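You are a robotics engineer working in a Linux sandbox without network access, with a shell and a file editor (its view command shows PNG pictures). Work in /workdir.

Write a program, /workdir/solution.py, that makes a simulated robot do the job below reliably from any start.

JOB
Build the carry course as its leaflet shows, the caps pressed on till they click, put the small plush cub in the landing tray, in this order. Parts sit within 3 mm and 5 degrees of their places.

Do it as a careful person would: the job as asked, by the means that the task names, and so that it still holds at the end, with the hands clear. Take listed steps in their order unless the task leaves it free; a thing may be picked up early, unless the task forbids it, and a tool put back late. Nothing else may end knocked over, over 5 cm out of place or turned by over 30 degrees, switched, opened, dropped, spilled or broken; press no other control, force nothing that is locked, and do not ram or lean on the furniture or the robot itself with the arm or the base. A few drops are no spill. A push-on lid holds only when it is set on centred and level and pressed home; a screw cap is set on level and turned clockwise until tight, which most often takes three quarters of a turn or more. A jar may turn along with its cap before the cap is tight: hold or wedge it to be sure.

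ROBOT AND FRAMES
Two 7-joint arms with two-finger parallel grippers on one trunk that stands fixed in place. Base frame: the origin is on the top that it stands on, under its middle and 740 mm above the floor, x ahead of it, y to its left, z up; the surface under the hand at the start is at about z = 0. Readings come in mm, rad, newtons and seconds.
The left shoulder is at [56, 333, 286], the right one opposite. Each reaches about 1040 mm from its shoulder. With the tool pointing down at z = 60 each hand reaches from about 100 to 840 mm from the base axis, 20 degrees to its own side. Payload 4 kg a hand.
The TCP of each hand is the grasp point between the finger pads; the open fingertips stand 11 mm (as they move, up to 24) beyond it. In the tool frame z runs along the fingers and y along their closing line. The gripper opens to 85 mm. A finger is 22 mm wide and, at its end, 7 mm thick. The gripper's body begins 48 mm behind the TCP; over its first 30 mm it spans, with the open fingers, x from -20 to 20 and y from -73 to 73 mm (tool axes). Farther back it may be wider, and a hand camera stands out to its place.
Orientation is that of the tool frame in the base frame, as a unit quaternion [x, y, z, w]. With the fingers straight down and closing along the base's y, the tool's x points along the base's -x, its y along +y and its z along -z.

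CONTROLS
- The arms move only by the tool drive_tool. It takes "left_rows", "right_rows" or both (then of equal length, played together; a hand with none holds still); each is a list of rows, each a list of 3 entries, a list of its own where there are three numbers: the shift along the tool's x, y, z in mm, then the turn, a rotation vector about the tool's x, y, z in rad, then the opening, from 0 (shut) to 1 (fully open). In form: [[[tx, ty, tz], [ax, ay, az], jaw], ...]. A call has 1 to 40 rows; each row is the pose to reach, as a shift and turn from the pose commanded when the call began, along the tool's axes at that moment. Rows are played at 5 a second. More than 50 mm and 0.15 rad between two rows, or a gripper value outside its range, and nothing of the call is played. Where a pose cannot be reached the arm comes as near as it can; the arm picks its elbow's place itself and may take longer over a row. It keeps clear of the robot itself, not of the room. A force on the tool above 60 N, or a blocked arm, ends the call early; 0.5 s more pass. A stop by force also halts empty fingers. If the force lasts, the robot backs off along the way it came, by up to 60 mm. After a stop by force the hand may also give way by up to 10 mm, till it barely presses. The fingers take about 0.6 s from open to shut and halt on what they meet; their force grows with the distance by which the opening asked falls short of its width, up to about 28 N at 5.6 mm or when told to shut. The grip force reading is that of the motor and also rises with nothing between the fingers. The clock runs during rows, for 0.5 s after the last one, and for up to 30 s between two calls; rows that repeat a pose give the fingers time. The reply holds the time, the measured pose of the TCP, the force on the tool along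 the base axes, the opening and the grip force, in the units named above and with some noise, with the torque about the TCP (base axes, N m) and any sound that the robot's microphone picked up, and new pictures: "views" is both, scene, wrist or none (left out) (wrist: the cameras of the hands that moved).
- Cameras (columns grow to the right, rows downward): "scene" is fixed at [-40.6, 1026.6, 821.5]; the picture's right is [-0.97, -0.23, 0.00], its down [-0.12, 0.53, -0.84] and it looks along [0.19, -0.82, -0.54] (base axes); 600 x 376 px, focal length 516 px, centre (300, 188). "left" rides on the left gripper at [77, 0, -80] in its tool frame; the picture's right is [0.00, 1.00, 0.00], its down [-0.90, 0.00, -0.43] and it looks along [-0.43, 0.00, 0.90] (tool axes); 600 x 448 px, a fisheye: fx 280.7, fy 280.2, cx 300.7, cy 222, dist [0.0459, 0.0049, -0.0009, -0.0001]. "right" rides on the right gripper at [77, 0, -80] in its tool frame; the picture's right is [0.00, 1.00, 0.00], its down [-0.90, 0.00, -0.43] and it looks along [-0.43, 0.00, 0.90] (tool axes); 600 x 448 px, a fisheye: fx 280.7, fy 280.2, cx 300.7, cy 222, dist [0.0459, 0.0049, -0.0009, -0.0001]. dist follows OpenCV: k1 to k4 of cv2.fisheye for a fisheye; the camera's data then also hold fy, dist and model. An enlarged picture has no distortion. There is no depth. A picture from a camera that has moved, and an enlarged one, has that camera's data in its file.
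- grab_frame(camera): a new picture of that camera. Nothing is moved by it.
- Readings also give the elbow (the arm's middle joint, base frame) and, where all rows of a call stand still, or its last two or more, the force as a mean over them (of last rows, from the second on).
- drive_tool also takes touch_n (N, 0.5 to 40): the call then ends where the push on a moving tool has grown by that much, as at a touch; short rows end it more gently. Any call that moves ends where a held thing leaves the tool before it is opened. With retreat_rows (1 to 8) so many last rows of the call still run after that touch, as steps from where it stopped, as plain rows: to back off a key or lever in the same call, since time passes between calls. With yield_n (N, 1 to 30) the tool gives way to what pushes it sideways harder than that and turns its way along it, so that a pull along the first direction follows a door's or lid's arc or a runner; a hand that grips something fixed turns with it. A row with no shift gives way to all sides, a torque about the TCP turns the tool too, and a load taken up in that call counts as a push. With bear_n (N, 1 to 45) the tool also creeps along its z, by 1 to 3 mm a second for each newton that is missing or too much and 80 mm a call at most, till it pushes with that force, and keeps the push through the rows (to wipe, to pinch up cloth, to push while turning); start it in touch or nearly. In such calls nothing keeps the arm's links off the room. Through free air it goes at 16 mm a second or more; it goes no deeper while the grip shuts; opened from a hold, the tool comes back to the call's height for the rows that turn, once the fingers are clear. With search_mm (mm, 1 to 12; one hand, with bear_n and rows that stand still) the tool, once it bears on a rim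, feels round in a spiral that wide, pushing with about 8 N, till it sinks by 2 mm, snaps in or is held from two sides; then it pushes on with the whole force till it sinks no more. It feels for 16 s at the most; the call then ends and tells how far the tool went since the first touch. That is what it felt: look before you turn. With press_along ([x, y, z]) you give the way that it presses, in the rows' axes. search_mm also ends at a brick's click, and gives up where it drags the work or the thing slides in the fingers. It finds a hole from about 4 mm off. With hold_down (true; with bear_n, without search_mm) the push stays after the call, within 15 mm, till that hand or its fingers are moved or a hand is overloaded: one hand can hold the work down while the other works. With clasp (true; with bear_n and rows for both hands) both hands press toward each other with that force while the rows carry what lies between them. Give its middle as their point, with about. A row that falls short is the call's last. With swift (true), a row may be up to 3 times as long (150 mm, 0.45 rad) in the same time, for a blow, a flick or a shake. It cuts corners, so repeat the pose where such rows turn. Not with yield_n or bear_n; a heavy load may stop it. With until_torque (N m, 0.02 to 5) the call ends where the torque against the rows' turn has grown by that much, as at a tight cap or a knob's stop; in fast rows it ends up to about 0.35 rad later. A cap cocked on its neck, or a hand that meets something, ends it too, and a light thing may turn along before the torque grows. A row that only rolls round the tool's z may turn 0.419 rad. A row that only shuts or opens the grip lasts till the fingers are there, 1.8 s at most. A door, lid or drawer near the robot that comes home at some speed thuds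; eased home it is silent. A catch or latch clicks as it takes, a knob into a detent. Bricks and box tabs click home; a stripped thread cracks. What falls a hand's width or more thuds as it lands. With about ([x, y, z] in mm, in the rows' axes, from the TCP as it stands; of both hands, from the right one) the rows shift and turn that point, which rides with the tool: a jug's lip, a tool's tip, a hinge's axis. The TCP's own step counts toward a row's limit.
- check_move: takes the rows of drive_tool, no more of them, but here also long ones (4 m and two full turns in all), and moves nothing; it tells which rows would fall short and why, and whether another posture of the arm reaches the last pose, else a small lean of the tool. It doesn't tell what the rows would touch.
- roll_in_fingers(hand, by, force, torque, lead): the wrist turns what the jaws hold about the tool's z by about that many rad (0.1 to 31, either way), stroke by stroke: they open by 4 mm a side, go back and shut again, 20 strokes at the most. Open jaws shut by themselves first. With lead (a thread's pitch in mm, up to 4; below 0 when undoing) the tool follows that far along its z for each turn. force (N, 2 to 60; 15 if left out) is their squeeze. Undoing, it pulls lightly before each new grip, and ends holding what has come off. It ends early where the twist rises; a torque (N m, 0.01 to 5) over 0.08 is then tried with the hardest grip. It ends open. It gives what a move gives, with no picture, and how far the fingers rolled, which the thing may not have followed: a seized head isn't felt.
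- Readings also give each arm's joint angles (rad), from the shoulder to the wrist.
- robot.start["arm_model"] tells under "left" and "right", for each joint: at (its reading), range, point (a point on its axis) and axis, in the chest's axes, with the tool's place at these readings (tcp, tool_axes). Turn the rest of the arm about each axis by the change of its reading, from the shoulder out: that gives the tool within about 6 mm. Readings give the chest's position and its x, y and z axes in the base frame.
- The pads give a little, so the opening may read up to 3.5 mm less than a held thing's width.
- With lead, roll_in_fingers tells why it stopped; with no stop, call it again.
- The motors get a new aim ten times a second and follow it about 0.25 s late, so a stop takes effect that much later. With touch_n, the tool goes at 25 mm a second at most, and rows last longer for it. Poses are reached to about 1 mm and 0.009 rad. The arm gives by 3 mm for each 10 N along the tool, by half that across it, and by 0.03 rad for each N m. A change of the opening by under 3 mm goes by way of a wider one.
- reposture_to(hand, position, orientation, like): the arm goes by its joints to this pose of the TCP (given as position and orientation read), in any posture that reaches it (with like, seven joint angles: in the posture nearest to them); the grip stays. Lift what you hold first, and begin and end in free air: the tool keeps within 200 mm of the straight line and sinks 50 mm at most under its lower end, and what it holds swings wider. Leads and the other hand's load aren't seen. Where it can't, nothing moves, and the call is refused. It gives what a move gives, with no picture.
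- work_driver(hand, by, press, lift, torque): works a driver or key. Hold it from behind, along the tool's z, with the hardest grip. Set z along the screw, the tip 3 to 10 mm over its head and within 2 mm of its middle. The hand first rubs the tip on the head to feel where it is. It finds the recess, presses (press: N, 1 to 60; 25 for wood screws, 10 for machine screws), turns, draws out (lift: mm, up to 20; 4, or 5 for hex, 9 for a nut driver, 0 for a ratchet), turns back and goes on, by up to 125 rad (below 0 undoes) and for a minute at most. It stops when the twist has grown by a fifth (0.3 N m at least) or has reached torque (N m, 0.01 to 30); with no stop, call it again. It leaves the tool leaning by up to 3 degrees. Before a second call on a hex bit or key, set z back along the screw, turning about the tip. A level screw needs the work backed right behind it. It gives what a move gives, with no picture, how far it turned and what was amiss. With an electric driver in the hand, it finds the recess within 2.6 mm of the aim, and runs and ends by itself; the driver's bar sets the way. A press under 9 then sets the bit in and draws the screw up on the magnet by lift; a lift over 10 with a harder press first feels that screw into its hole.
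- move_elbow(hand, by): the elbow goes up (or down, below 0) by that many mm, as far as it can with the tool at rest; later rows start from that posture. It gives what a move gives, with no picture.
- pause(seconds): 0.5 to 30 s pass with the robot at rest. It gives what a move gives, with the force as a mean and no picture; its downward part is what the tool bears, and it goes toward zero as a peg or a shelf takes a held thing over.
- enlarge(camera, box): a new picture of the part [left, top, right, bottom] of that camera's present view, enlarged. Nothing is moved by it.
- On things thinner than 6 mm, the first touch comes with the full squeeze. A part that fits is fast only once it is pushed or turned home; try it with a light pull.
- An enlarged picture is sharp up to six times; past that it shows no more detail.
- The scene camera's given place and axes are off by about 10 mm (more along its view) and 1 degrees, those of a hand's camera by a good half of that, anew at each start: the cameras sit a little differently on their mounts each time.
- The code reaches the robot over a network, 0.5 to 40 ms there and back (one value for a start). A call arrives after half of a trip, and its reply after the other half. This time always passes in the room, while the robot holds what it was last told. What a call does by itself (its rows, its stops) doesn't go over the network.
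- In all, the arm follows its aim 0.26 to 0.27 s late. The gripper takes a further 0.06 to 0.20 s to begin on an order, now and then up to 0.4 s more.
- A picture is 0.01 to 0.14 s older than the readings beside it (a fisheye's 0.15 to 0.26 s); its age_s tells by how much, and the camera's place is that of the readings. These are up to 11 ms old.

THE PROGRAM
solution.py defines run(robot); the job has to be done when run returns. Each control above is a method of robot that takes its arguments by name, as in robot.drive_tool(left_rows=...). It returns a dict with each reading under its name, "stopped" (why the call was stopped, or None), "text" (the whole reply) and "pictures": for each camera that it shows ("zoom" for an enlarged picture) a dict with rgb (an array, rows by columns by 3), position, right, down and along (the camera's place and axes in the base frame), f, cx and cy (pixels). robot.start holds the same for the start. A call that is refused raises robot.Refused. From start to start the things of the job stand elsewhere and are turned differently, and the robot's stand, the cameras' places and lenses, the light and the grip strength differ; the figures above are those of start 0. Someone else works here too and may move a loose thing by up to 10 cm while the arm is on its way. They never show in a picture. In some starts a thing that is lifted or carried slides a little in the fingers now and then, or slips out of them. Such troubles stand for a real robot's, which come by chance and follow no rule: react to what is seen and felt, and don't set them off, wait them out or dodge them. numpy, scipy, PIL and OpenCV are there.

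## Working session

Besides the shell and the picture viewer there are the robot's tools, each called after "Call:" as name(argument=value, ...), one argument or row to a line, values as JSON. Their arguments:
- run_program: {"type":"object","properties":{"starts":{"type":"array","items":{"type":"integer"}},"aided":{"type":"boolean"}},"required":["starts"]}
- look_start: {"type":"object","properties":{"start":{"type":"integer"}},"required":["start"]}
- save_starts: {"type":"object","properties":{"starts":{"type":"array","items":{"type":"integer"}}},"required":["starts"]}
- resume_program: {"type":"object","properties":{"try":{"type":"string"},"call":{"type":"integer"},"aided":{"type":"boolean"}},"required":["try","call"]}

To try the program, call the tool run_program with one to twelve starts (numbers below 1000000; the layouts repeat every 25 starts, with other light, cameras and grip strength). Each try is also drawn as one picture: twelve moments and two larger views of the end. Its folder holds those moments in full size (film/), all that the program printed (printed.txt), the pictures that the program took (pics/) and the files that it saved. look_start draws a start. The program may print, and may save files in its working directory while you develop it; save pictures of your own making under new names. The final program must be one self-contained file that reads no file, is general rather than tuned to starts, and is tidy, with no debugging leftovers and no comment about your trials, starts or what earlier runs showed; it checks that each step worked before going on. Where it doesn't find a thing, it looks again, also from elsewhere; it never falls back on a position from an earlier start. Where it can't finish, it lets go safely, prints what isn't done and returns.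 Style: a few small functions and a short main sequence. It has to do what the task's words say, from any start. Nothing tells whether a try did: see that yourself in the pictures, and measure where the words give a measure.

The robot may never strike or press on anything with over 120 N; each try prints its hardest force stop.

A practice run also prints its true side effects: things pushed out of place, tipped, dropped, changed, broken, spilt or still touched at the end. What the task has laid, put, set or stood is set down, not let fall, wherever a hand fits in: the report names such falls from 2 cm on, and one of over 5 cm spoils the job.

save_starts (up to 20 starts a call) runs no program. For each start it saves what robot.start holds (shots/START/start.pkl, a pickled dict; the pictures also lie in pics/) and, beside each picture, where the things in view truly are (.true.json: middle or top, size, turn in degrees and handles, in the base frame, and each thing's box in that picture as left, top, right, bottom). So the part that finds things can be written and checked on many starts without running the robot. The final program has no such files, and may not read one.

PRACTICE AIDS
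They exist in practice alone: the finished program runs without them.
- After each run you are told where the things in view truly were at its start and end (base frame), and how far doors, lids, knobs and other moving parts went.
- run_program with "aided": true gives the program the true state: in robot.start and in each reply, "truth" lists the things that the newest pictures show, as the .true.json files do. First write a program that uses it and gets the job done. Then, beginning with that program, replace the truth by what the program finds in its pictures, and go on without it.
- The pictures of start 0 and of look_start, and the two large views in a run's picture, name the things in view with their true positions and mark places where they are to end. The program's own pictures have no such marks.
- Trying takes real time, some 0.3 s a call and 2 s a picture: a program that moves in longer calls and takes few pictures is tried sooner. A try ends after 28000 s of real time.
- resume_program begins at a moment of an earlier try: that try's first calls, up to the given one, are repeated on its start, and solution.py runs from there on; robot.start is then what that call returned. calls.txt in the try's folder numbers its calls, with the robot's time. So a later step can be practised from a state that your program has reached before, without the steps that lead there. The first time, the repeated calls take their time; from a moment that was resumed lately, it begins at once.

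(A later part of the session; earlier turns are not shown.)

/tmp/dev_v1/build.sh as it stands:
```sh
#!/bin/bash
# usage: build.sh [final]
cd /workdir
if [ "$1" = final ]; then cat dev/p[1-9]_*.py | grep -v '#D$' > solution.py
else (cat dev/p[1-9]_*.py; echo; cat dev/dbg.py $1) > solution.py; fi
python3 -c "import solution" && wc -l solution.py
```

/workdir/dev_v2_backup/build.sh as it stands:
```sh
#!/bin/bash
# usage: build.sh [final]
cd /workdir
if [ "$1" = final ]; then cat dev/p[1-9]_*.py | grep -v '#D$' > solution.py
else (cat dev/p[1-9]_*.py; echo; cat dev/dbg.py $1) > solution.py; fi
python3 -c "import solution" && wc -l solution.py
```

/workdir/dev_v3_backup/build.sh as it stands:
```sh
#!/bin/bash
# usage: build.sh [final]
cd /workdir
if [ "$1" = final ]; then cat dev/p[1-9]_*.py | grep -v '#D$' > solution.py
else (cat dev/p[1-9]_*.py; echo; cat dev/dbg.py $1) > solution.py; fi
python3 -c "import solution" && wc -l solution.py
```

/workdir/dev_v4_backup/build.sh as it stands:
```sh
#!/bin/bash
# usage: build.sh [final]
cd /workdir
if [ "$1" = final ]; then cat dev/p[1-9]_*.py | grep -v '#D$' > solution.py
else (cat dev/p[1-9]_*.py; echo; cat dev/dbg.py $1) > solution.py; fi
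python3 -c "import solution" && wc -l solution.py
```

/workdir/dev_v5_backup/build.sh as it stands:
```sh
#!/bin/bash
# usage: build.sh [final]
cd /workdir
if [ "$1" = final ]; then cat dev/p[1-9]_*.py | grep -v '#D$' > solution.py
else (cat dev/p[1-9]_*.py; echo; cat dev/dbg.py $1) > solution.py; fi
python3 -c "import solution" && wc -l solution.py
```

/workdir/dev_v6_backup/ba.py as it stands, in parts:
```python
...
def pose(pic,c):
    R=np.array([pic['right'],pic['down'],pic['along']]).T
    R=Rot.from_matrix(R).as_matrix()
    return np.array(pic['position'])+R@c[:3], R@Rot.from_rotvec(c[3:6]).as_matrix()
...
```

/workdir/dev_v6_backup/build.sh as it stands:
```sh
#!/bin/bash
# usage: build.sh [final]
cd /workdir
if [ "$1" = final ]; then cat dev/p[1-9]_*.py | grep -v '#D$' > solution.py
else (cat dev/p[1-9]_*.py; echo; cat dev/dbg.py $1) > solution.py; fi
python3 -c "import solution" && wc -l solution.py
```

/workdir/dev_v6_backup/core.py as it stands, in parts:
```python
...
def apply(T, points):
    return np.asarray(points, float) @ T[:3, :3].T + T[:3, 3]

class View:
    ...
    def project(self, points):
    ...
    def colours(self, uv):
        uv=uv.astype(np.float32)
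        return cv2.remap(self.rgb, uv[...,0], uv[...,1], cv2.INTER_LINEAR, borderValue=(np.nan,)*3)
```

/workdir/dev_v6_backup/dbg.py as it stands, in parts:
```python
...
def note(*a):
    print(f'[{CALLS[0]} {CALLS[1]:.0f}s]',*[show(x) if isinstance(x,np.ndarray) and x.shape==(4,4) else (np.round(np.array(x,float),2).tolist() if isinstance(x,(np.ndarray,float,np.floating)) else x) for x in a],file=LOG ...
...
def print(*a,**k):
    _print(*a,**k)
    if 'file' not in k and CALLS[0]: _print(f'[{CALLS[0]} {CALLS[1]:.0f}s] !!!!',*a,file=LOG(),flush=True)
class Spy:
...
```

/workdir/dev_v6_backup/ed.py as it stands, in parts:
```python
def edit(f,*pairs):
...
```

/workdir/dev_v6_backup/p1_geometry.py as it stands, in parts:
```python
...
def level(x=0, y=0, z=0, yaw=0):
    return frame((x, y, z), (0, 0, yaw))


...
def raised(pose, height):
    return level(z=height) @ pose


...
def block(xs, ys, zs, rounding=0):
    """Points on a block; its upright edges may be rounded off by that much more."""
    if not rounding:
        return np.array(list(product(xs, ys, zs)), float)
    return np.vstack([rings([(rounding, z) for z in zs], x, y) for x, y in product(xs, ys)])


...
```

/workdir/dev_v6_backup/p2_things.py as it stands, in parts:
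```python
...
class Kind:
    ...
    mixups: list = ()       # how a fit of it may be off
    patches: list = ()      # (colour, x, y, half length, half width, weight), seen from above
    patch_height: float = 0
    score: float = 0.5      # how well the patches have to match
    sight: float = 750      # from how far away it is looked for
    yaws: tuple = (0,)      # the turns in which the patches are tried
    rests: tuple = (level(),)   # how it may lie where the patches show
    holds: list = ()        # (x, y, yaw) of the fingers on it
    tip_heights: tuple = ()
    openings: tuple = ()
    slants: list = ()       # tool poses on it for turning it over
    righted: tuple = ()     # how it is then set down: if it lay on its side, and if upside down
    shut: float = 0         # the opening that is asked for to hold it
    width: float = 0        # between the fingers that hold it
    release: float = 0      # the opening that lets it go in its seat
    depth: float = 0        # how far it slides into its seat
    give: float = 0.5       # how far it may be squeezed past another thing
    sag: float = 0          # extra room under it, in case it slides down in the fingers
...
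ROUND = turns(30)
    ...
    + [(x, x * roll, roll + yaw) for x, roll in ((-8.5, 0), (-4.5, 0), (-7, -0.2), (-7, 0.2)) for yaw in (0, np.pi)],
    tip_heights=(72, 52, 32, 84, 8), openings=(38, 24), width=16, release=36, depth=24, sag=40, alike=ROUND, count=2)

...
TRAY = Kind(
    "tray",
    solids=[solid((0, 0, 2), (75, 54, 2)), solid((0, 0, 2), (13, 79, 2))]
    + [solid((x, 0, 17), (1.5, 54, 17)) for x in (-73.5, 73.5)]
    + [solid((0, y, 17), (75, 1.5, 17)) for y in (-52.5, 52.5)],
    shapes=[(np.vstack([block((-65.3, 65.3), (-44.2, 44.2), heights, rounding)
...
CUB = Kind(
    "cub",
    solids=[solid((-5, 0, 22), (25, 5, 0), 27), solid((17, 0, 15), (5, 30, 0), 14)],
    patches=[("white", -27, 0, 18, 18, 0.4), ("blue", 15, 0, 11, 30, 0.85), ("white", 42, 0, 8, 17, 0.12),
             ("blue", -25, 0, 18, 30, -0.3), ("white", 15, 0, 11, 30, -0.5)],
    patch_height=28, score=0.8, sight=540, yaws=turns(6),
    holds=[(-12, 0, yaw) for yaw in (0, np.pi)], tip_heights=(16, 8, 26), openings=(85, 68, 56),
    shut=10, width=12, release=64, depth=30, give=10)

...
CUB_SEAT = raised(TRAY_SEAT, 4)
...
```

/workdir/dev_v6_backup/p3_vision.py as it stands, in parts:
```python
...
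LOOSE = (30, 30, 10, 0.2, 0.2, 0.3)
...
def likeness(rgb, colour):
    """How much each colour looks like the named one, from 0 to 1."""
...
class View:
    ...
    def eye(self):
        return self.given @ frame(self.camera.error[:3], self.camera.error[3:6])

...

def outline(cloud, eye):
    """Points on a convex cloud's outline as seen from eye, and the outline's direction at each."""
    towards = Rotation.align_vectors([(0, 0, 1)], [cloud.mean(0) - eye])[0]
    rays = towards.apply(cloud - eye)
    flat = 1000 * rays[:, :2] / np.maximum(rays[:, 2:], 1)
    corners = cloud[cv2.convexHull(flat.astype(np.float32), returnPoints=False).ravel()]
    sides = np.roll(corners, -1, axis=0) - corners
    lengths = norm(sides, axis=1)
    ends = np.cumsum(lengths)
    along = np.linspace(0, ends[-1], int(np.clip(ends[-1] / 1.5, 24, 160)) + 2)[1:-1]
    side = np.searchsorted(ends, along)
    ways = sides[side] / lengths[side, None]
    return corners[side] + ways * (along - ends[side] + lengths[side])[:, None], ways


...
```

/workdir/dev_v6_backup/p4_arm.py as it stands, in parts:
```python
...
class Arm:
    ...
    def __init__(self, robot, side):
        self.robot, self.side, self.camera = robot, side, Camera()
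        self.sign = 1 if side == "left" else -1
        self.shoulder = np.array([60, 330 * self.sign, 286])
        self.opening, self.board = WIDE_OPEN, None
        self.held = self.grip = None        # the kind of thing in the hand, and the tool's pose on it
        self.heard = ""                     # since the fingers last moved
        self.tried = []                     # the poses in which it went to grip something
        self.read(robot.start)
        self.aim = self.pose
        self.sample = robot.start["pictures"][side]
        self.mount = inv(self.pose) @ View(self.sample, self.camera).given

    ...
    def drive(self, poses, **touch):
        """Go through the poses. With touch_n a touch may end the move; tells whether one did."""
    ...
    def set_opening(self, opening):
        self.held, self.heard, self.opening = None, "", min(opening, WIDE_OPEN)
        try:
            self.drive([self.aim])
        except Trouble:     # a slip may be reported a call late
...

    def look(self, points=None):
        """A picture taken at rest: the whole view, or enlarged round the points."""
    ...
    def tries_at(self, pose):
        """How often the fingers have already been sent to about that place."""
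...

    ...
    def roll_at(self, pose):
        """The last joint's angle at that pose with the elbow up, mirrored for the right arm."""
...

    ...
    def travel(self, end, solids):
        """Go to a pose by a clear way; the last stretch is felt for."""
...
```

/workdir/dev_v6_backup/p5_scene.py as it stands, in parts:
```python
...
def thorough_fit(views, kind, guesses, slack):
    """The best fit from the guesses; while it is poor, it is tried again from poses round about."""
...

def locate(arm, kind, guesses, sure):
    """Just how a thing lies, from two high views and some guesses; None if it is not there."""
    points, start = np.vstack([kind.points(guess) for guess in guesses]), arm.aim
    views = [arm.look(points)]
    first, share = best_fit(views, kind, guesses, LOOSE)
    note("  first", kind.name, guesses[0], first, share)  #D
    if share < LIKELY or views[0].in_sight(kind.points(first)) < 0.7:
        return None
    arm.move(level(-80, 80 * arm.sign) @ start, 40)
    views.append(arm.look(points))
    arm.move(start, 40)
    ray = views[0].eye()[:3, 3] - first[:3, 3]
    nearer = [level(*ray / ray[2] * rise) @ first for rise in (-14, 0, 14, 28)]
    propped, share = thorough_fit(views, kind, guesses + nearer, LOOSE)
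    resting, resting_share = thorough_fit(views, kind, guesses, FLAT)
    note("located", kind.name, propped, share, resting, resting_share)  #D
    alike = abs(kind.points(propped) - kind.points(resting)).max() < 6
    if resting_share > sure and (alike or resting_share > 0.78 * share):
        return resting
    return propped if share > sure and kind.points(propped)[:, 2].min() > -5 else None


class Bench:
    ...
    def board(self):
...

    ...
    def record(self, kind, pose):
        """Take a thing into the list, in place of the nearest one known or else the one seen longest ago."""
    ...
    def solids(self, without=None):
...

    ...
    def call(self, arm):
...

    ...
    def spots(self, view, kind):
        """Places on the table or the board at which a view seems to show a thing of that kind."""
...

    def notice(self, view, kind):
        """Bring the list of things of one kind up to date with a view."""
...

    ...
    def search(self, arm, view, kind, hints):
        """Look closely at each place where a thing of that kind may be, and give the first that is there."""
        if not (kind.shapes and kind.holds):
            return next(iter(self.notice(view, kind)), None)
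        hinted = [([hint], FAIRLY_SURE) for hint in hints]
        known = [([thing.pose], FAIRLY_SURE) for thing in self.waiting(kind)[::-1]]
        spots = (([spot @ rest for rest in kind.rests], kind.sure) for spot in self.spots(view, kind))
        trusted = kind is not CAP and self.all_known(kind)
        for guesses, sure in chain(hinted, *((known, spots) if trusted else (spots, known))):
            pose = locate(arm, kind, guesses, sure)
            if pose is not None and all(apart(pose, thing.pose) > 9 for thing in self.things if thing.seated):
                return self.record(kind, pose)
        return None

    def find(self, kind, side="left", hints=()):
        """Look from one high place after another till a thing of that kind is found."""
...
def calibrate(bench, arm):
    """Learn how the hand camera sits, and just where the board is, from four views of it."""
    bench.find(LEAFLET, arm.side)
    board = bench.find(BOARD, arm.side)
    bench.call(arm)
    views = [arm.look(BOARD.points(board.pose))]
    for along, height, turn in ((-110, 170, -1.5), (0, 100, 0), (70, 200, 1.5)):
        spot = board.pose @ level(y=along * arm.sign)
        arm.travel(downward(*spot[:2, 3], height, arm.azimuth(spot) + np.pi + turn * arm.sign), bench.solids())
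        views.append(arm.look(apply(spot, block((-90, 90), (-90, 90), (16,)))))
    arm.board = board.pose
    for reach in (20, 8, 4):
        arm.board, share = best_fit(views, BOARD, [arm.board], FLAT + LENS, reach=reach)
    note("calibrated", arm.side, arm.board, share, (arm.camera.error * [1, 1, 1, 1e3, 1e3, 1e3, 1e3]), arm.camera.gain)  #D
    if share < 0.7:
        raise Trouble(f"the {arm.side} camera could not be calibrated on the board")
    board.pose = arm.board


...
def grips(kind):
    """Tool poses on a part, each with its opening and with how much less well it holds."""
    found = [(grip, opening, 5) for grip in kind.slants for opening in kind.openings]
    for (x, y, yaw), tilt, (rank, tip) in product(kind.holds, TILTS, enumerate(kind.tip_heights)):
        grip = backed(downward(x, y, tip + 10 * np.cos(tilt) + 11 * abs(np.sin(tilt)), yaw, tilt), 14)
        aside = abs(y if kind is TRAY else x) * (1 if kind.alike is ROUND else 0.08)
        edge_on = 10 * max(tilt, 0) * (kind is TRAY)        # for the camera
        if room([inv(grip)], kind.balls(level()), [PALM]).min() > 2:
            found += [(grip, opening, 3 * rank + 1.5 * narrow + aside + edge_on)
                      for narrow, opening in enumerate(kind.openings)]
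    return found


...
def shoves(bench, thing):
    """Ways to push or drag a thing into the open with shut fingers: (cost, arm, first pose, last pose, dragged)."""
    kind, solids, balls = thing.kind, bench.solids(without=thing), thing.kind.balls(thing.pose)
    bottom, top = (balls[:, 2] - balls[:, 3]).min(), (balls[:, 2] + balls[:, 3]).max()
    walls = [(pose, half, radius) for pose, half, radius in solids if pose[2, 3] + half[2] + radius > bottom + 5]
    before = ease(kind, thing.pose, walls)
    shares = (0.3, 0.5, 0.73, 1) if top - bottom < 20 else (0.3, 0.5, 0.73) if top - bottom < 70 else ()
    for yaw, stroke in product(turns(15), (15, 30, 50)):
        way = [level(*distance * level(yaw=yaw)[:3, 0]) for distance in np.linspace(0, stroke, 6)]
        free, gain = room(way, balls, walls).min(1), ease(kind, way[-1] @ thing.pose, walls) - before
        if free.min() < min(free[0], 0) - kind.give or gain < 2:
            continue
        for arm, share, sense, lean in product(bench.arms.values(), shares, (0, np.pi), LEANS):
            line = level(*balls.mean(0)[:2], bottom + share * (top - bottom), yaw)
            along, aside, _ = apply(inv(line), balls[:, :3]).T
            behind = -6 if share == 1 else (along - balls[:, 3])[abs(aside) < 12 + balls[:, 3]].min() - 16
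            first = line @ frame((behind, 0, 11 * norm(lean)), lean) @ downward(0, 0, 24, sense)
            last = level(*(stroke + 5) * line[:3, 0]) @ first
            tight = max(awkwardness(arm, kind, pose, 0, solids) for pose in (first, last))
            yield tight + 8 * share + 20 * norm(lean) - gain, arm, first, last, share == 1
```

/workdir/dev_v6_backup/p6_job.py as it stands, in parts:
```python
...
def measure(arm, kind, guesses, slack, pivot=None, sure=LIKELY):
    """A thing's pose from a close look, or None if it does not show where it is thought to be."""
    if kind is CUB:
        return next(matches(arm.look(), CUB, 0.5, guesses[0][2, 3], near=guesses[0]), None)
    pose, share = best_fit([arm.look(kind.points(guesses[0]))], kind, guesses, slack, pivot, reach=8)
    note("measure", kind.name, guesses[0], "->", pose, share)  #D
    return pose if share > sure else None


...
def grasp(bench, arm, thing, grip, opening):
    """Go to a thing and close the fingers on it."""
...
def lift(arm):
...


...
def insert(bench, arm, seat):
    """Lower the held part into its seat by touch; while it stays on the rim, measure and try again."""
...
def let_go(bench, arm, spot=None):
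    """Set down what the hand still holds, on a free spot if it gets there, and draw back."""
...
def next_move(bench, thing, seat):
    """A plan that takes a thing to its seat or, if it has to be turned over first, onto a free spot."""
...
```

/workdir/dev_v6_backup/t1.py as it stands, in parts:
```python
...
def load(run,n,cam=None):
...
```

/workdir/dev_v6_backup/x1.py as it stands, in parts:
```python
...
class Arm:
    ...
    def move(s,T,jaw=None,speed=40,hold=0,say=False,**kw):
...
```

View /workdir/v/a.png

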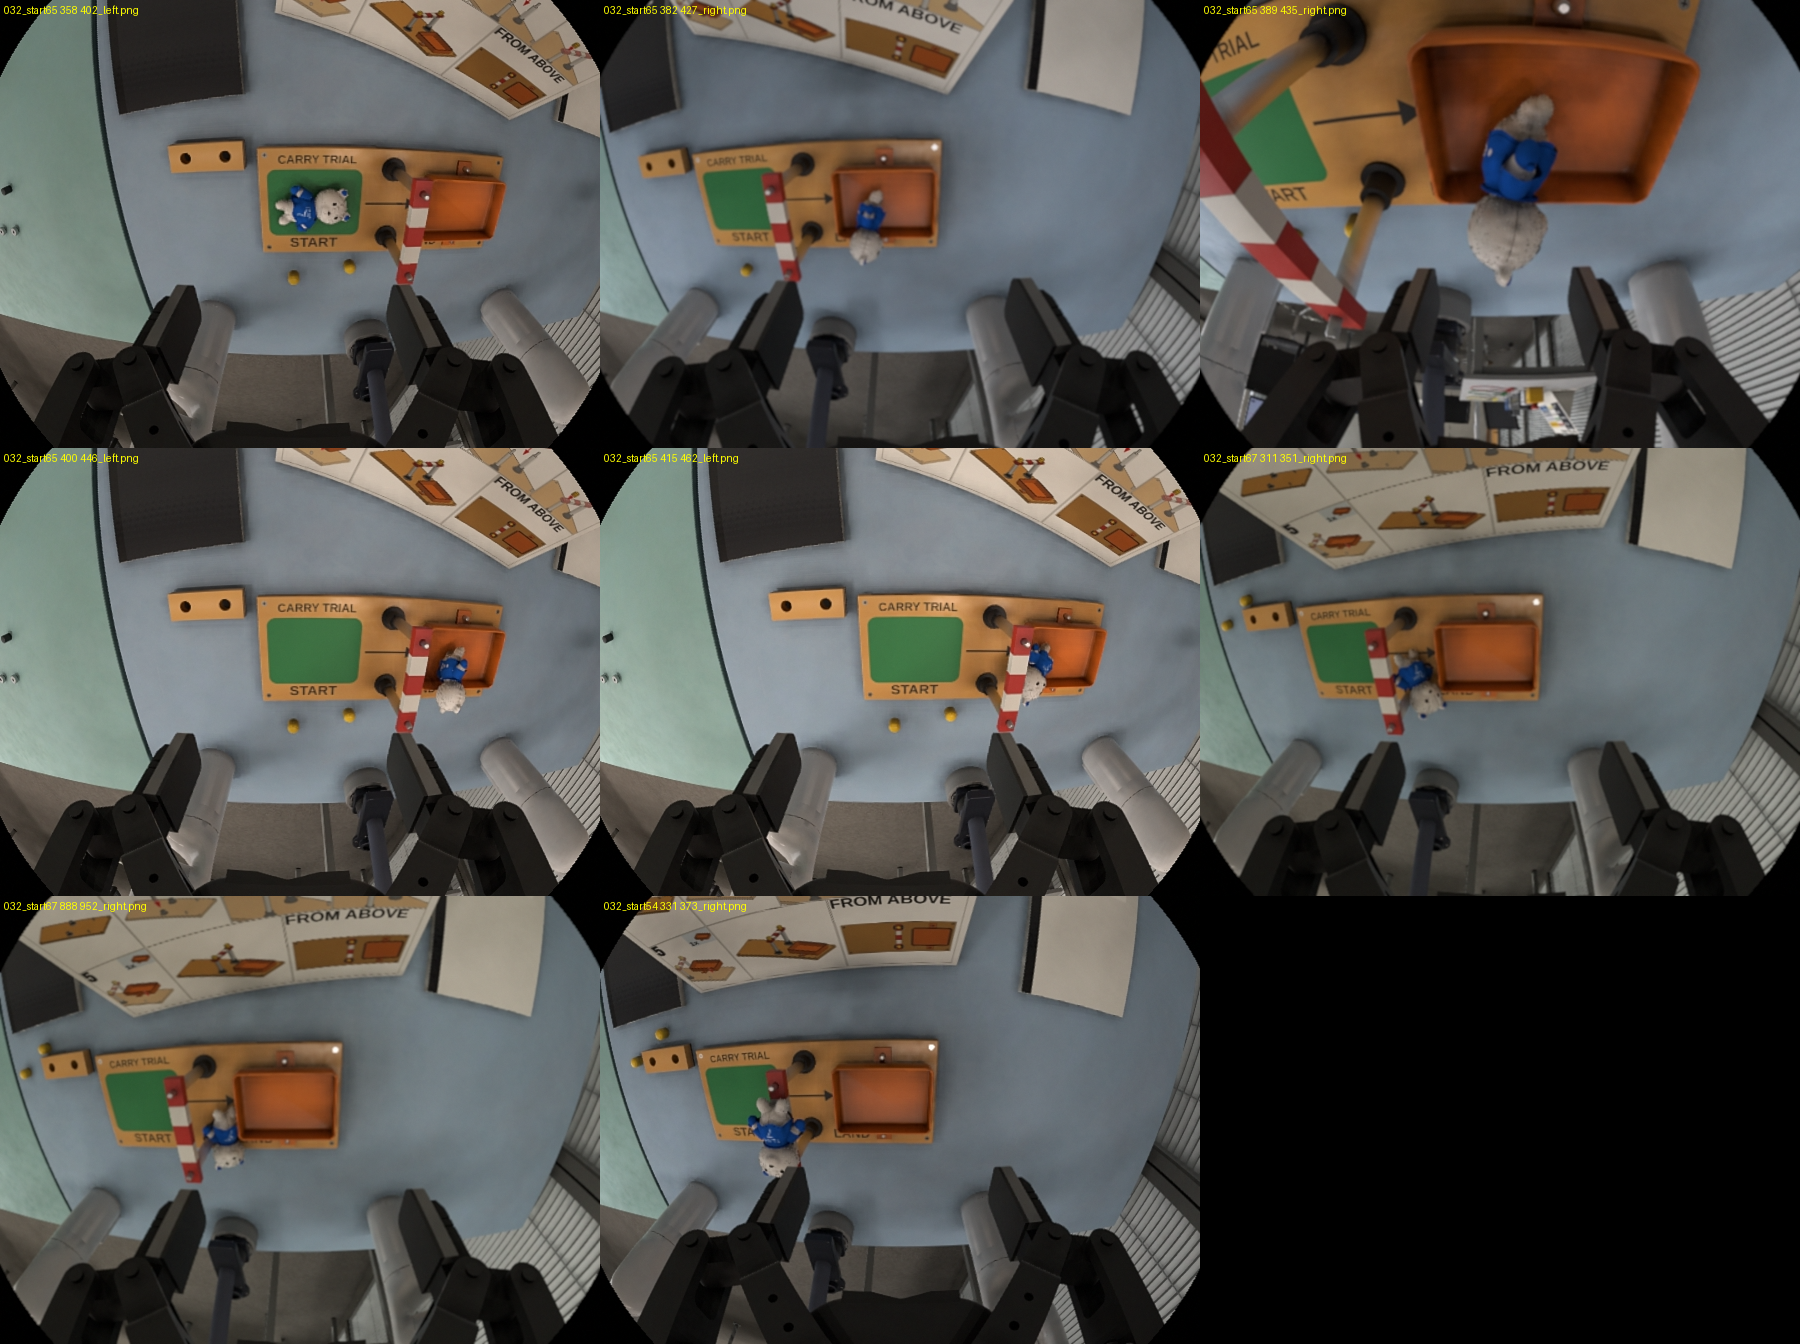

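```bash
cd /workdir; for d in runs/031_start20[4-9] runs/032_start228; do grep -E "gripped" $d/log.txt | tail -1; done; tail -12 runs/031_start204/log.txt | cut -c1-160; python3 - <<'E'
import json,glob
f=sorted(glob.glob('shots/0/**/*left*.true.json',recursive=True))
print(f)
for t in json.load(open(f[0])) if isinstance(json.load(open(f[0])),list) else json.load(open(f[0])).get('things',[]):
    if 'cub' in str(t): print(t)
E
cat dev/t35.py; cat dev/t1.py
```

```text
[312 437s] gripped (319.4,113.9,56.0 y-84.0 t0.3) 12.3 9.6 0.13
[411 632s] gripped (319.6,114.3,56.8 y-84.0 t0.3) 11.9 10.5 0.37
[346 499s] gripped (319.4,114.6,55.9 y-83.9 t0.2) 12.1 10.2 0.2
[349 475s] gripped (316.5,113.9,56.5 y-84.2 t0.1) 12.0 10.5 0.23
[316 448s] gripped (320.0,114.2,56.9 y-84.2 t0.3) 11.7 9.4 0.76
[408 595s] gripped (221.3,113.4,56.3 y-83.8 t0.1) 12.2 9.7 0.97
[349 553s] gripped (386.7,-12.6,40.7 y78.2 t0.2) 12.8 8.3 -0.27
[302 418s] sight cub (324.0,126.0,16.0 y96.0 t0.0)
[302 418s] offers [('right', 54, 9.9), ('left', 54, 10.2)]
[303 418s] chosen left 10.19 (325.3,114.1,56.0 y-84.0 t0.0) (320.3,-113.2,60.0 y89.9 t0.0) 85
[307 427s]    drive left {'touch_n': 8} [325.9, 113.9, 140.7] F [0.3, -0.3, -0.9] gap 85.1  
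[310 430s]    drive left {'touch_n': 6} [319.3, 114.8, 126.4] F [-0.4, 0.3, -0.2] gap 85.1  
[311 434s]    drive left {'touch_n': 4} [319.2, 114.0, 55.5] F [0.1, 0.5, -0.7] gap 85.1  
[312 437s] gripped (319.4,113.9,56.0 y-84.0 t0.3) 12.3 9.6 0.13
[317 449s]    drive left {'touch_n': 8} [319.2, -111.9, 116.0] F [-0.1, 0.1, -0.6] gap 11.9  
[318 450s]    drive left {'touch_n': 6} [321.4, -113.2, 104.3] F [-0.6, 0.0, -0.3] gap 11.9  
[320 454s]    drive left {'touch_n': 7} [319.7, -113.0, 58.7] F [0.4, 0.1, 2.2] gap 11.9  
[324 458s] seated (315.0,-126.0,20.0 y-84.0 t0.0)
[324 458s] !!!! The course is built and the cub lies in the tray.
['shots/0/pics/000_left.true.json']
{'name': 'small plush cub', 'centre': [320.0, 122.0, 36.0], 'corners': [[303.0, 74.0, 39.0], [351.0, 80.0, 38.0], [329.0, 180.0, 40.0], [295.0, 176.0, 35.0]], 'top_z': 62.0, 'box': [98, 53, 184, 122]}
import sys
exec(open('dev/t6.py').read().split("rng=np")[0])
rng=np.random.default_rng(int(sys.argv[1])); res=[]; kind=CUB
while len(res)<int(sys.argv[2]):
    n=int(rng.integers(20)); b=setup(n); bx=b.things[0].pose[0,3]
    for k,seat in STEPS[:6]:
        th=b.waiting(k)[0]; th.pose=b.things[0].pose@seat; th.seated=True
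    seat=STEPS[6][1]; b.things.remove(b.waiting(kind)[0])
    sp=level(bx+rng.uniform(-120,120),rng.uniform(-50,60),0,rng.uniform(0,6.28)); sp[2,3]=b.floor(sp)
    th=Thing(kind,sp); sol=b.solids()
    ov=room([np.eye(4)],kind.balls(raised(th.pose,16)),sol).min()
    if ov<-16: continue
    b.things.append(th); t=time.time(); out=attempt(b,th,seat)
    res.append(out); print(n,f'{sp[0,3]-bx+320:.0f},{sp[1,3]:.0f},{sp[2,3]:.0f},{np.degrees(heading(sp)):.0f} ov{ov:.0f}: {out} {time.time()-t:.0f}s',flush=True)
import sys,pickle,time,json; sys.path.insert(0,'dev')
exec(''.join(open(f'dev/{n}.py').read() for n in ('p1_geometry','p2_things','p3_vision','p4_arm','p5_scene','p6_job','dbg')))
np.set_printoptions(suppress=True,linewidth=200,precision=2)
from sheet import sheet
def draw(view,shapes,pose,reach=1):
    im=view.data['rgb'].copy(); m=np.isnan(view.rgb[...,0]); im[m]=im[m]//2+np.uint8([0,0,60])
    for s in shapes:
        e=edges(view,*s,pose,reach); uv=view.project(apply(pose,e[:,:3]))
        for u,r in zip(uv,e):
            ok=r[7] and norm(u-r[3:5])<max(1,0.5*view.data['f']/apart(view.eye(),pose))
            cv2.circle(im,tuple(np.round(u).astype(int)),1,(0,255,0) if ok else (255,0,255),-1)
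    return im

from PIL import Image
import glob
def load(run,n,cam=None):
    d=glob.glob(f'/workdir/runs/{run}*')[0]
    f=glob.glob(f'{d}/pics/{n:03d}_*.json'); f=[x for x in f if 'true' not in x][0]
    j=json.load(open(f)); j=j.get('camera',j) if isinstance(j.get('camera'),dict) else j
    p={k:(np.array(v) if isinstance(v,list) else v) for k,v in j.items()}; p['rgb']=np.array(Image.open(f[:-4]+'png').convert('RGB'))
    return View(p,cam or Camera())
KINDS={k.name:k for k in (BOARD,HOLDER,POST,BAR,CAP,TRAY)}
def mk(p,c):
    v=View({**p,'rgb':cv2.imdecode(p['rgb'],1)},c)
    for b in p.get('blank',[]): v.blank(b)
    return v
def fits(run):
    out=[]
    for d in sorted(glob.glob(f'/workdir/runs/{run}*/fits.pkl')):
        for e in pickle.load(open(d,'rb')):
            c=Camera(); c.gain=e['gain']; c.error=e['error'].copy(); e['cam']=c; e['run']=d.split('/')[-2]
            e['views']=lambda e=e,c=c:[mk(p,c) for p in e['pics']]
            out.append(e)
    return out
```

```bash
cd /workdir; for d in runs/0*; do [ -f $d/solution.py ] || continue; h=$(grep -c -E "DROPS|DROPPED" $d/solution.py); [ $h -gt 0 ] && continue; n=$(grep -c "is not in the fingers" $d/printed.txt); c=$(grep -c "cub is not in the fingers" $d/printed.txt); s=$(grep -c "cub lies in" $d/printed.txt); [ $n -gt 0 ] && echo "$(basename $d) slips $n cub $c done $s"; done; ls runs | wc -l; df -h /workdir | tail -1
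```

```text
018_start27 slips 1 cub 0 done 0
018_start32 slips 1 cub 0 done 0
018_start86 slips 1 cub 0 done 0
022_start86 slips 1 cub 0 done 0
023_start111 slips 2 cub 0 done 0
023_start134 slips 2 cub 0 done 1
023_start136 slips 3 cub 0 done 1
026_start153 slips 1 cub 1 done 0
026_start161 slips 1 cub 0 done 1
030_start202 slips 4 cub 0 done 1
030_start216 slips 4 cub 0 done 1
031_start205 slips 1 cub 0 done 1
031_start207 slips 1 cub 0 done 1
031_start212 slips 3 cub 0 done 1
031_start238 slips 2 cub 0 done 1
127
/dev/vda        252G  5.9G   76G   8% /
```

```bash
cd /workdir; cat runs/026_start153/printed.txt | head -20; grep -n -B8 -A3 "cub is not" runs/026_start153/log.txt | cut -c1-170 | head -40; for s in 030_start202 030_start216 031_start212 031_start238; do echo $s; cat runs/$s/printed.txt | head; done
```

```text
the cub is not in the fingers; trying again
Stopped: the cub was not found. Not done: cub
156-[309 409s] sight cub (222.0,126.0,16.0 y90.0 t0.0)
157-[309 409s] sight cub (222.0,126.0,16.0 y90.0 t0.0)
158-[309 409s] offers [('right', 18, 13.6), ('left', 12, 13.9)]
159-[310 409s] chosen left 13.93 (222.0,114.0,66.0 y-90.0 t0.0) (220.2,-113.8,70.0 y89.9 t0.0) 85
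160-[314 417s]    drive left {'touch_n': 8} [223.2, 112.8, 149.6] F [-1.1, 0.4, 0.8] gap 85.0  
161-[317 420s]    drive left {'touch_n': 6} [217.9, 114.9, 134.1] F [-0.7, 0.6, -0.7] gap 85.0  
162-[320 426s]    drive left {'touch_n': 4} [217.8, 113.7, 66.1] F [0.6, 0.3, 0.1] gap 85.0  
163-[321 428s] gripped (217.9,113.5,66.5 y-83.9 t0.0) 20.5 1.9 0.58
164:[324 434s] !!!! the cub is not in the fingers; trying again
165-[334 449s] sight book (528.0,-453.0,0.0 y-3.0 t0.0)
166-[340 463s] sight book (531.0,339.0,0.0 y3.0 t0.0)
167-[346 473s] sight book (528.0,-453.0,0.0 y-3.0 t0.0)
030_start202
the post is not in the fingers; trying again
the crossbar is not in the fingers; trying again
the crossbar is not in the fingers; trying again
the crossbar is not in the fingers; trying again
The course is built and the cub lies in the tray.
030_start216
the post is not in the fingers; trying again
the left arm finds no clear way; trying again
the post is not in the fingers; trying again
the post is not in the fingers; trying again
the post is not in the fingers; trying again
The course is built and the cub lies in the tray.
031_start212
the post is not in the fingers; trying again
the cap is not in the fingers; trying again
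the cap is not in the fingers; trying again
The course is built and the cub lies in the tray.
031_start238
the cap is no longer where it was; trying again
the cap is not in the fingers; trying again
the cap is not in the fingers; trying again
The course is built and the cub lies in the tray.
```

```bash
cd /workdir; cat dev/ed.py; cat dev/t6.py | head -60; (time python3 dev/t35.py 1 16) 2>&1 | tail -22
```

```text
def edit(f,*pairs):
    import glob
    f=glob.glob(f'/workdir/dev/{f}*.py')[0]
    s=open(f).read()
    for a,b in zip(pairs[::2],pairs[1::2]):
        assert s.count(a)==1,(s.count(a),a)
        s=s.replace(a,b)
    open(f,'w').write(s)
import sys; sys.path.insert(0,'dev')
exec(open('dev/t4.py').read().split("if __name__")[0])
def note(*a): pass
Arm.can_follow=lambda s,p: True
def call(b,a):
    lo=next(l for l in LOOKOUTS if l[0]==a.side); a.pose=a.aim=downward(*lo[1:3],HIGH,lo[3]); a.roll=a.roll_at(a.aim)
Bench.call=call
def attempt(b,th,seat,depth=0):
    if depth>6: return 'LOOP'
    p=next_move(b,th,seat); w='turn'
    if not p: p=detour(b,th,seat); w='detour'
    if p:
        a,g,o,e=p
        if apart(e,a.board@seat)<1: return 'direct '+a.side[0]+show(th.pose@g).split(' t')[1]
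        s=f"{w} {a.side[0]} t{show(th.pose@g).split(' t')[1][:-3]}/{show(e@g).split(' t')[1][:-3]} {e[0,3]:.0f},{e[1,3]:.0f} > "
        if w=='turn': e=level(*e[:2,3]) if e[2,2]>.5 else level(*e[:2,3],0,np.arctan2(e[1,2],e[0,2]))@tipped(0,13,102)
        th.pose=e
        return s+attempt(b,th,seat,depth+1)
    W=[w for w in shoves(b,th) if w[0]<np.inf]
    if not W: return 'NONE'
    c,_,f,l,d=min(W,key=lambda w:w[0]); mv=(l-f)[:3,3]*(0.5 if d else 0.9)
    th.pose=level(*mv)@th.pose
    return f'{"drag" if d else "push"} {mv[0]:.0f},{mv[1]:.0f} t{show(f).split("t")[1][:-1]} > '+attempt(b,th,seat,depth+1)
rng=np.random.default_rng(int(sys.argv[1])); res=[]; kind=KINDS[sys.argv[4]]
while len(res)<int(sys.argv[2]):
    n=int(rng.integers(20)); b=setup(n); bx=b.things[0].pose[0,3]
    for k,seat in STEPS[:{POST:1,BAR:2,CAP:4}[kind]]:
        th=b.waiting(k)[0]; th.pose=b.things[0].pose@seat; th.seated=True
    seat=STEPS[{POST:1,BAR:2,CAP:4}[kind]][1]; b.things.remove(b.waiting(kind)[0])
    sp=level(bx+rng.uniform(95,190),rng.uniform(-100,250),0,rng.choice([1.57,-1.57])+rng.normal()*.25) if sys.argv[3]=="lane" else level(bx+rng.uniform(-85,85),rng.uniform(-60,60),0,rng.uniform(0,6.28)) if sys.argv[3]=="bar" else level(bx+rng.uniform(-170,160),rng.uniform(-150,330),0,rng.uniform(0,6.28))
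    sp[2,3]=b.floor(sp); r={POST:[0],CAP:[1,2,10,10],BAR:[1]}[kind]; r=r[rng.integers(len(r))]
    th=Thing(kind,sp@kind.rests[r]); sol=b.solids()
    if room([np.eye(4)],kind.balls(raised(th.pose,3.5 if r==1 else 1)),sol).min()<-0.1: continue
    b.things.append(th); t=time.time(); out=attempt(b,th,seat)
    res.append(out); print(n,f'r{r} {sp[0,3]-bx+320:.0f},{sp[1,3]:.0f},{sp[2,3]:.0f},{np.degrees(heading(sp)):.0f}: {out} {time.time()-t:.0f}s',flush=True)
9 428,-34,0,-19 ov-9: push -13,-13 t0.0 > push 5,17 t0.0 > push 8,-30 t37.2 > detour l t24/24 260,-360 > direct l12.0) 68s
8 329,-14,16,-76 ov-11: push 0,50 t17.2 > detour r t24/24 130,120 > direct r0.0) 8s
1 316,58,16,-14 ov11: push 0,50 t37.2 > direct l0.0) 4s
14 433,7,0,42 ov-9: push 35,-35 t17.2 > direct l12.0) 33s
3 350,35,16,-139 ov-3: push 5,-17 t0.0 > push 17,-5 t37.2 > detour l t24/24 30,180 > direct l24.0) 7s
18 215,21,0,-53 ov-8: detour r t12/12 130,-120 > direct l0.0) 1s
4 262,42,16,-177 ov-7: push 25,43 t37.2 > direct l12.0) 5s
11 323,33,16,53 ov5: push 0,32 t37.2 > detour r t12/12 130,120 > direct r0.0) 7s
10 364,37,16,69 ov-14: push -35,35 t37.2 > detour r t12/12 130,120 > direct r0.0) 6s
4 407,46,16,170 ov-1: detour l t12/12 240,360 > direct l12.0) 2s
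14 353,39,16,-13 ov-11: push 48,-13 t37.2 > push 50,0 t37.2 > detour r t12/12 240,360 > direct r12.0) 11s
17 316,48,16,152 ov11: push 13,48 t37.2 > direct l0.0) 5s
9 398,47,16,-122 ov-4: detour r t24/24 30,180 > direct l24.0) 2s
17 215,41,0,59 ov-5: detour l t36/36 130,180 > direct r12.0) 1s
16 290,-15,16,-111 ov-12: push 0,50 t17.2 > detour r t24/24 130,120 > direct r0.0) 8s
7 408,20,16,-68 ov-15: direct r24.0) 0s

real	2m49.935s
user	2m49.473s
sys	0m0.500s
```

```bash
cd /workdir; python3 - <<'E'
import sys; sys.path.insert(0,'dev'); from ed import edit
edit('p2_',
'''    tip_heights: tuple = ()
''','''    off_centre: float = 0.08    # how much less well they hold for each mm off its middle
    tip_heights: tuple = ()
''',
'''    tip_heights=(72, 52, 32, 84, 8), openings=(38, 24), width=16, release=36, depth=24, sag=40, alike=ROUND, count=2)''',
'''    off_centre=1, tip_heights=(72, 52, 32, 84, 8), openings=(38, 24),
    width=16, release=36, depth=24, sag=40, alike=ROUND, count=2)''',
'''    holds=[(-12, 0, yaw) for yaw in (0, np.pi)], tip_heights=(16, 8, 26), openings=(85, 68, 56),
''','''    holds=[(-12, 0, yaw) for yaw in (0, np.pi)] + [(-29, 0, yaw) for yaw in ROUND],     # by its neck or its head
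    off_centre=0.7, tip_heights=(16, 8, 26), openings=(85, 68, 56),
''')
edit('p3_',
'''def outline(cloud, eye):''','''def pattern_score(view, kind, pose):
    """How well the kind's pattern matches the view at one pose."""
    grid = np.linspace(-1, 1, 12)
    patches = [(colour, weight, apply(pose, block(x + length * grid, y + width * grid, [kind.patch_height])))
               for colour, x, y, length, width, weight in kind.patches]
    return sum(weight * likeness(view.colours(view.project(points)[None]), colour).mean()
               for colour, weight, points in patches)


def outline(cloud, eye):''')
edit('p5_',
'''def locate(arm, kind, guesses, sure):
    """Just how a thing lies, from two high views and some guesses; None if it is not there."""
    points, start = np.vstack([kind.points(guess) for guess in guesses]), arm.aim
''','''def second_look(arm, points=None):
    """A view from a little way off, which tells heights together with the first."""
    start = arm.aim
    arm.move(level(-80, 80 * arm.sign) @ start, 40)
    view = arm.look(points)
    arm.move(start, 40)
    return view


def along_sight(view, pose, height, rises):
    """Higher poses that look alike in the view, for a point at that height on the thing."""
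    ray = view.eye()[:3, 3] - raised(pose, height)[:3, 3]
    return [level(*ray / ray[2] * rise) @ pose for rise in rises]


def cub_pose(arm, view, spot):
    """The cub's pose at the height at which two views agree on it; it may lie on top of something."""
    views = view, second_look(arm)
    poses = along_sight(view, spot, CUB.patch_height, range(0, 140, 6))
    scores = [sum(pattern_score(view, CUB, pose) for view in views) - 0.003 * (pose - spot)[2, 3] for pose in poses]
    note("cub heights", spot, np.array(scores), poses[np.argmax(scores)])  #D
    return poses[np.argmax(scores)]


def locate(arm, kind, guesses, sure):
    """Just how a thing lies, from two high views and some guesses; None if it is not there."""
    points = np.vstack([kind.points(guess) for guess in guesses])
''',
'''    arm.move(level(-80, 80 * arm.sign) @ start, 40)
    views.append(arm.look(points))
    arm.move(start, 40)
    ray = views[0].eye()[:3, 3] - first[:3, 3]
    nearer = [level(*ray / ray[2] * rise) @ first for rise in (-14, 0, 14, 28)]
    propped, share = thorough_fit(views, kind, guesses + nearer, LOOSE)
''','''    views.append(second_look(arm, points))
    propped, share = thorough_fit(views, kind, guesses + along_sight(views[0], first, 0, (-14, 0, 14, 28)), LOOSE)
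''',
'''        if not (kind.shapes and kind.holds):
            return next(iter(self.notice(view, kind)), None)
''','''        if kind is CUB:
            return next((self.record(CUB, cub_pose(arm, view, spot)) for spot in self.spots(view, CUB)), None)
        if not kind.holds:
            return next(iter(self.notice(view, kind)), None)
''',
'''        aside = abs(y if kind is TRAY else x) * (1 if kind.alike is ROUND else 0.08)
''','''        aside = abs(y if kind is TRAY else x) * kind.off_centre
''',
'''            yield tight + 8 * share + 20 * norm(lean) - gain, arm, first, last, share == 1''',
'''            yield tight + 8 * share + 20 * norm(lean) + 12 * arm.tries_at(first) - gain, arm, first, last, share == 1''')
edit('p6_','''    bench.call(arm)
    arm.set_opening(0)
''','''    bench.call(arm)
    arm.tried.append(first)
    arm.set_opening(0)
''')
edit('p4_','# the poses in which it went to grip something','# the poses in which it went to grip or push something')
E
tail -c 200 dev/p5_scene.py | cat -A | tail -3; (time python3 dev/t35.py 1 16) 2>&1 | tail -22
```

```text
   tight = max(awkwardness(arm, kind, pose, 0, solids) for pose in (first, last))$
            yield tight + 8 * share + 20 * norm(lean) + 12 * arm.tries_at(first) - gain, arm, first, last, share == 1$
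9 428,-34,0,-19 ov-9: detour r t24/24 260,-360 > direct l12.0) 6s
8 329,-14,16,-76 ov-11: detour r t36/36 130,180 > direct r12.0) 205s
1 316,58,16,-14 ov11: detour r t12/12 130,120 > direct r0.0) 5s
14 433,7,0,42 ov-9: detour r t24/24 360,-360 > direct r0.0) 5s
3 350,35,16,-139 ov-3: detour r t24/24 30,180 > direct r0.0) 6s
18 215,21,0,-53 ov-8: detour r t12/12 130,-120 > direct l0.0) 7s
4 262,42,16,-177 ov-7: detour r t24/24 130,120 > direct r0.0) 6s
11 323,33,16,53 ov5: push 0,32 t37.2 > detour r t12/12 130,120 > direct r0.0) 12s
10 364,37,16,69 ov-14: push -35,35 t37.2 > detour r t12/12 130,120 > direct r0.0) 14s
4 407,46,16,170 ov-1: direct l46.0) 3s
14 353,39,16,-13 ov-11: direct l46.0) 1s
17 316,48,16,152 ov11: detour r t24/24 130,120 > direct r0.0) 6s
9 398,47,16,-122 ov-4: detour r t12/12 30,180 > direct r0.0) 5s
17 215,41,0,59 ov-5: direct r36.0) 2s
16 290,-15,16,-111 ov-12: push 0,50 t17.2 > detour r t24/24 130,120 > direct r0.0) 202s
7 408,20,16,-68 ov-15: direct l24.0) 1s

real	8m6.151s
user	8m5.821s
sys	0m0.344s
```

```bash
cd /workdir; cat > dev/x15.py <<'E'
TOSSES=3
TRUTH=[None]
_get=Spy.__getattr__
def _ga(s,name):
    f=_get(s,name)
    def call(**kw):
        r=f(**kw)
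        for t in (r.get('truth') or []):
            if 'cub' in t.get('name',''): TRUTH[0]=t
        return r
    return call
Spy.__getattr__=_ga
_cp=cub_pose
def cub_pose(arm,view,spot):
    p=_cp(arm,view,spot); note('CUBTRUTH',p,TRUTH[0] and (TRUTH[0]['centre'],TRUTH[0]['top_z'])); return p
_install=install
def toss(bench,rng):
    thing=bench.find(CUB); plan=next_move(bench,thing,CUB_SEAT)
    if not plan: return False
    arm,grip,opening,end=plan
    grasp(bench,arm,thing,grip,opening); lift(arm)
    for _ in range(40):
        spot=arm.board@level(rng.uniform(-10,30),rng.uniform(-95,35),rng.uniform(158,175),rng.uniform(-3.14,3.14))
        if (spot@arm.grip)[2,2]<0 and abs(arm.roll_at(spot@arm.grip))<2.4:
            try: arm.travel(spot@arm.grip,bench.solids()); break
            except Trouble:
                if not arm.held: break
    arm.set_opening(85); note('DROPPED',spot)
    arm.drive([arm.aim]*3)
    return True
def install(bench,kind,seat):
    if kind is not CUB: return _install(bench,kind,seat)
    rng=np.random.default_rng(int(bench.arms['left'].robot.start['pictures']['left']['rgb'].sum()))
    for i in range(TOSSES):
        try:
            bench.things=[t for t in bench.things if t.kind is not CUB]
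            try: toss(bench,rng)
            except Trouble as t:
                print('TOSS TROUBLE',t)
                for arm in bench.arms.values(): let_go(bench,arm)
            _install(bench,kind,seat); print('ROUND OK',i, TRUTH[0] and (TRUTH[0]['centre'],TRUTH[0]['top_z']))
        except Trouble as t:
            print('FAILED',t); break
STEPS=[STEPS[i] for i in [0,1,2,5,6]]
E
dev/build.sh dev/x15.py
```

```text
1431 solution.py
```

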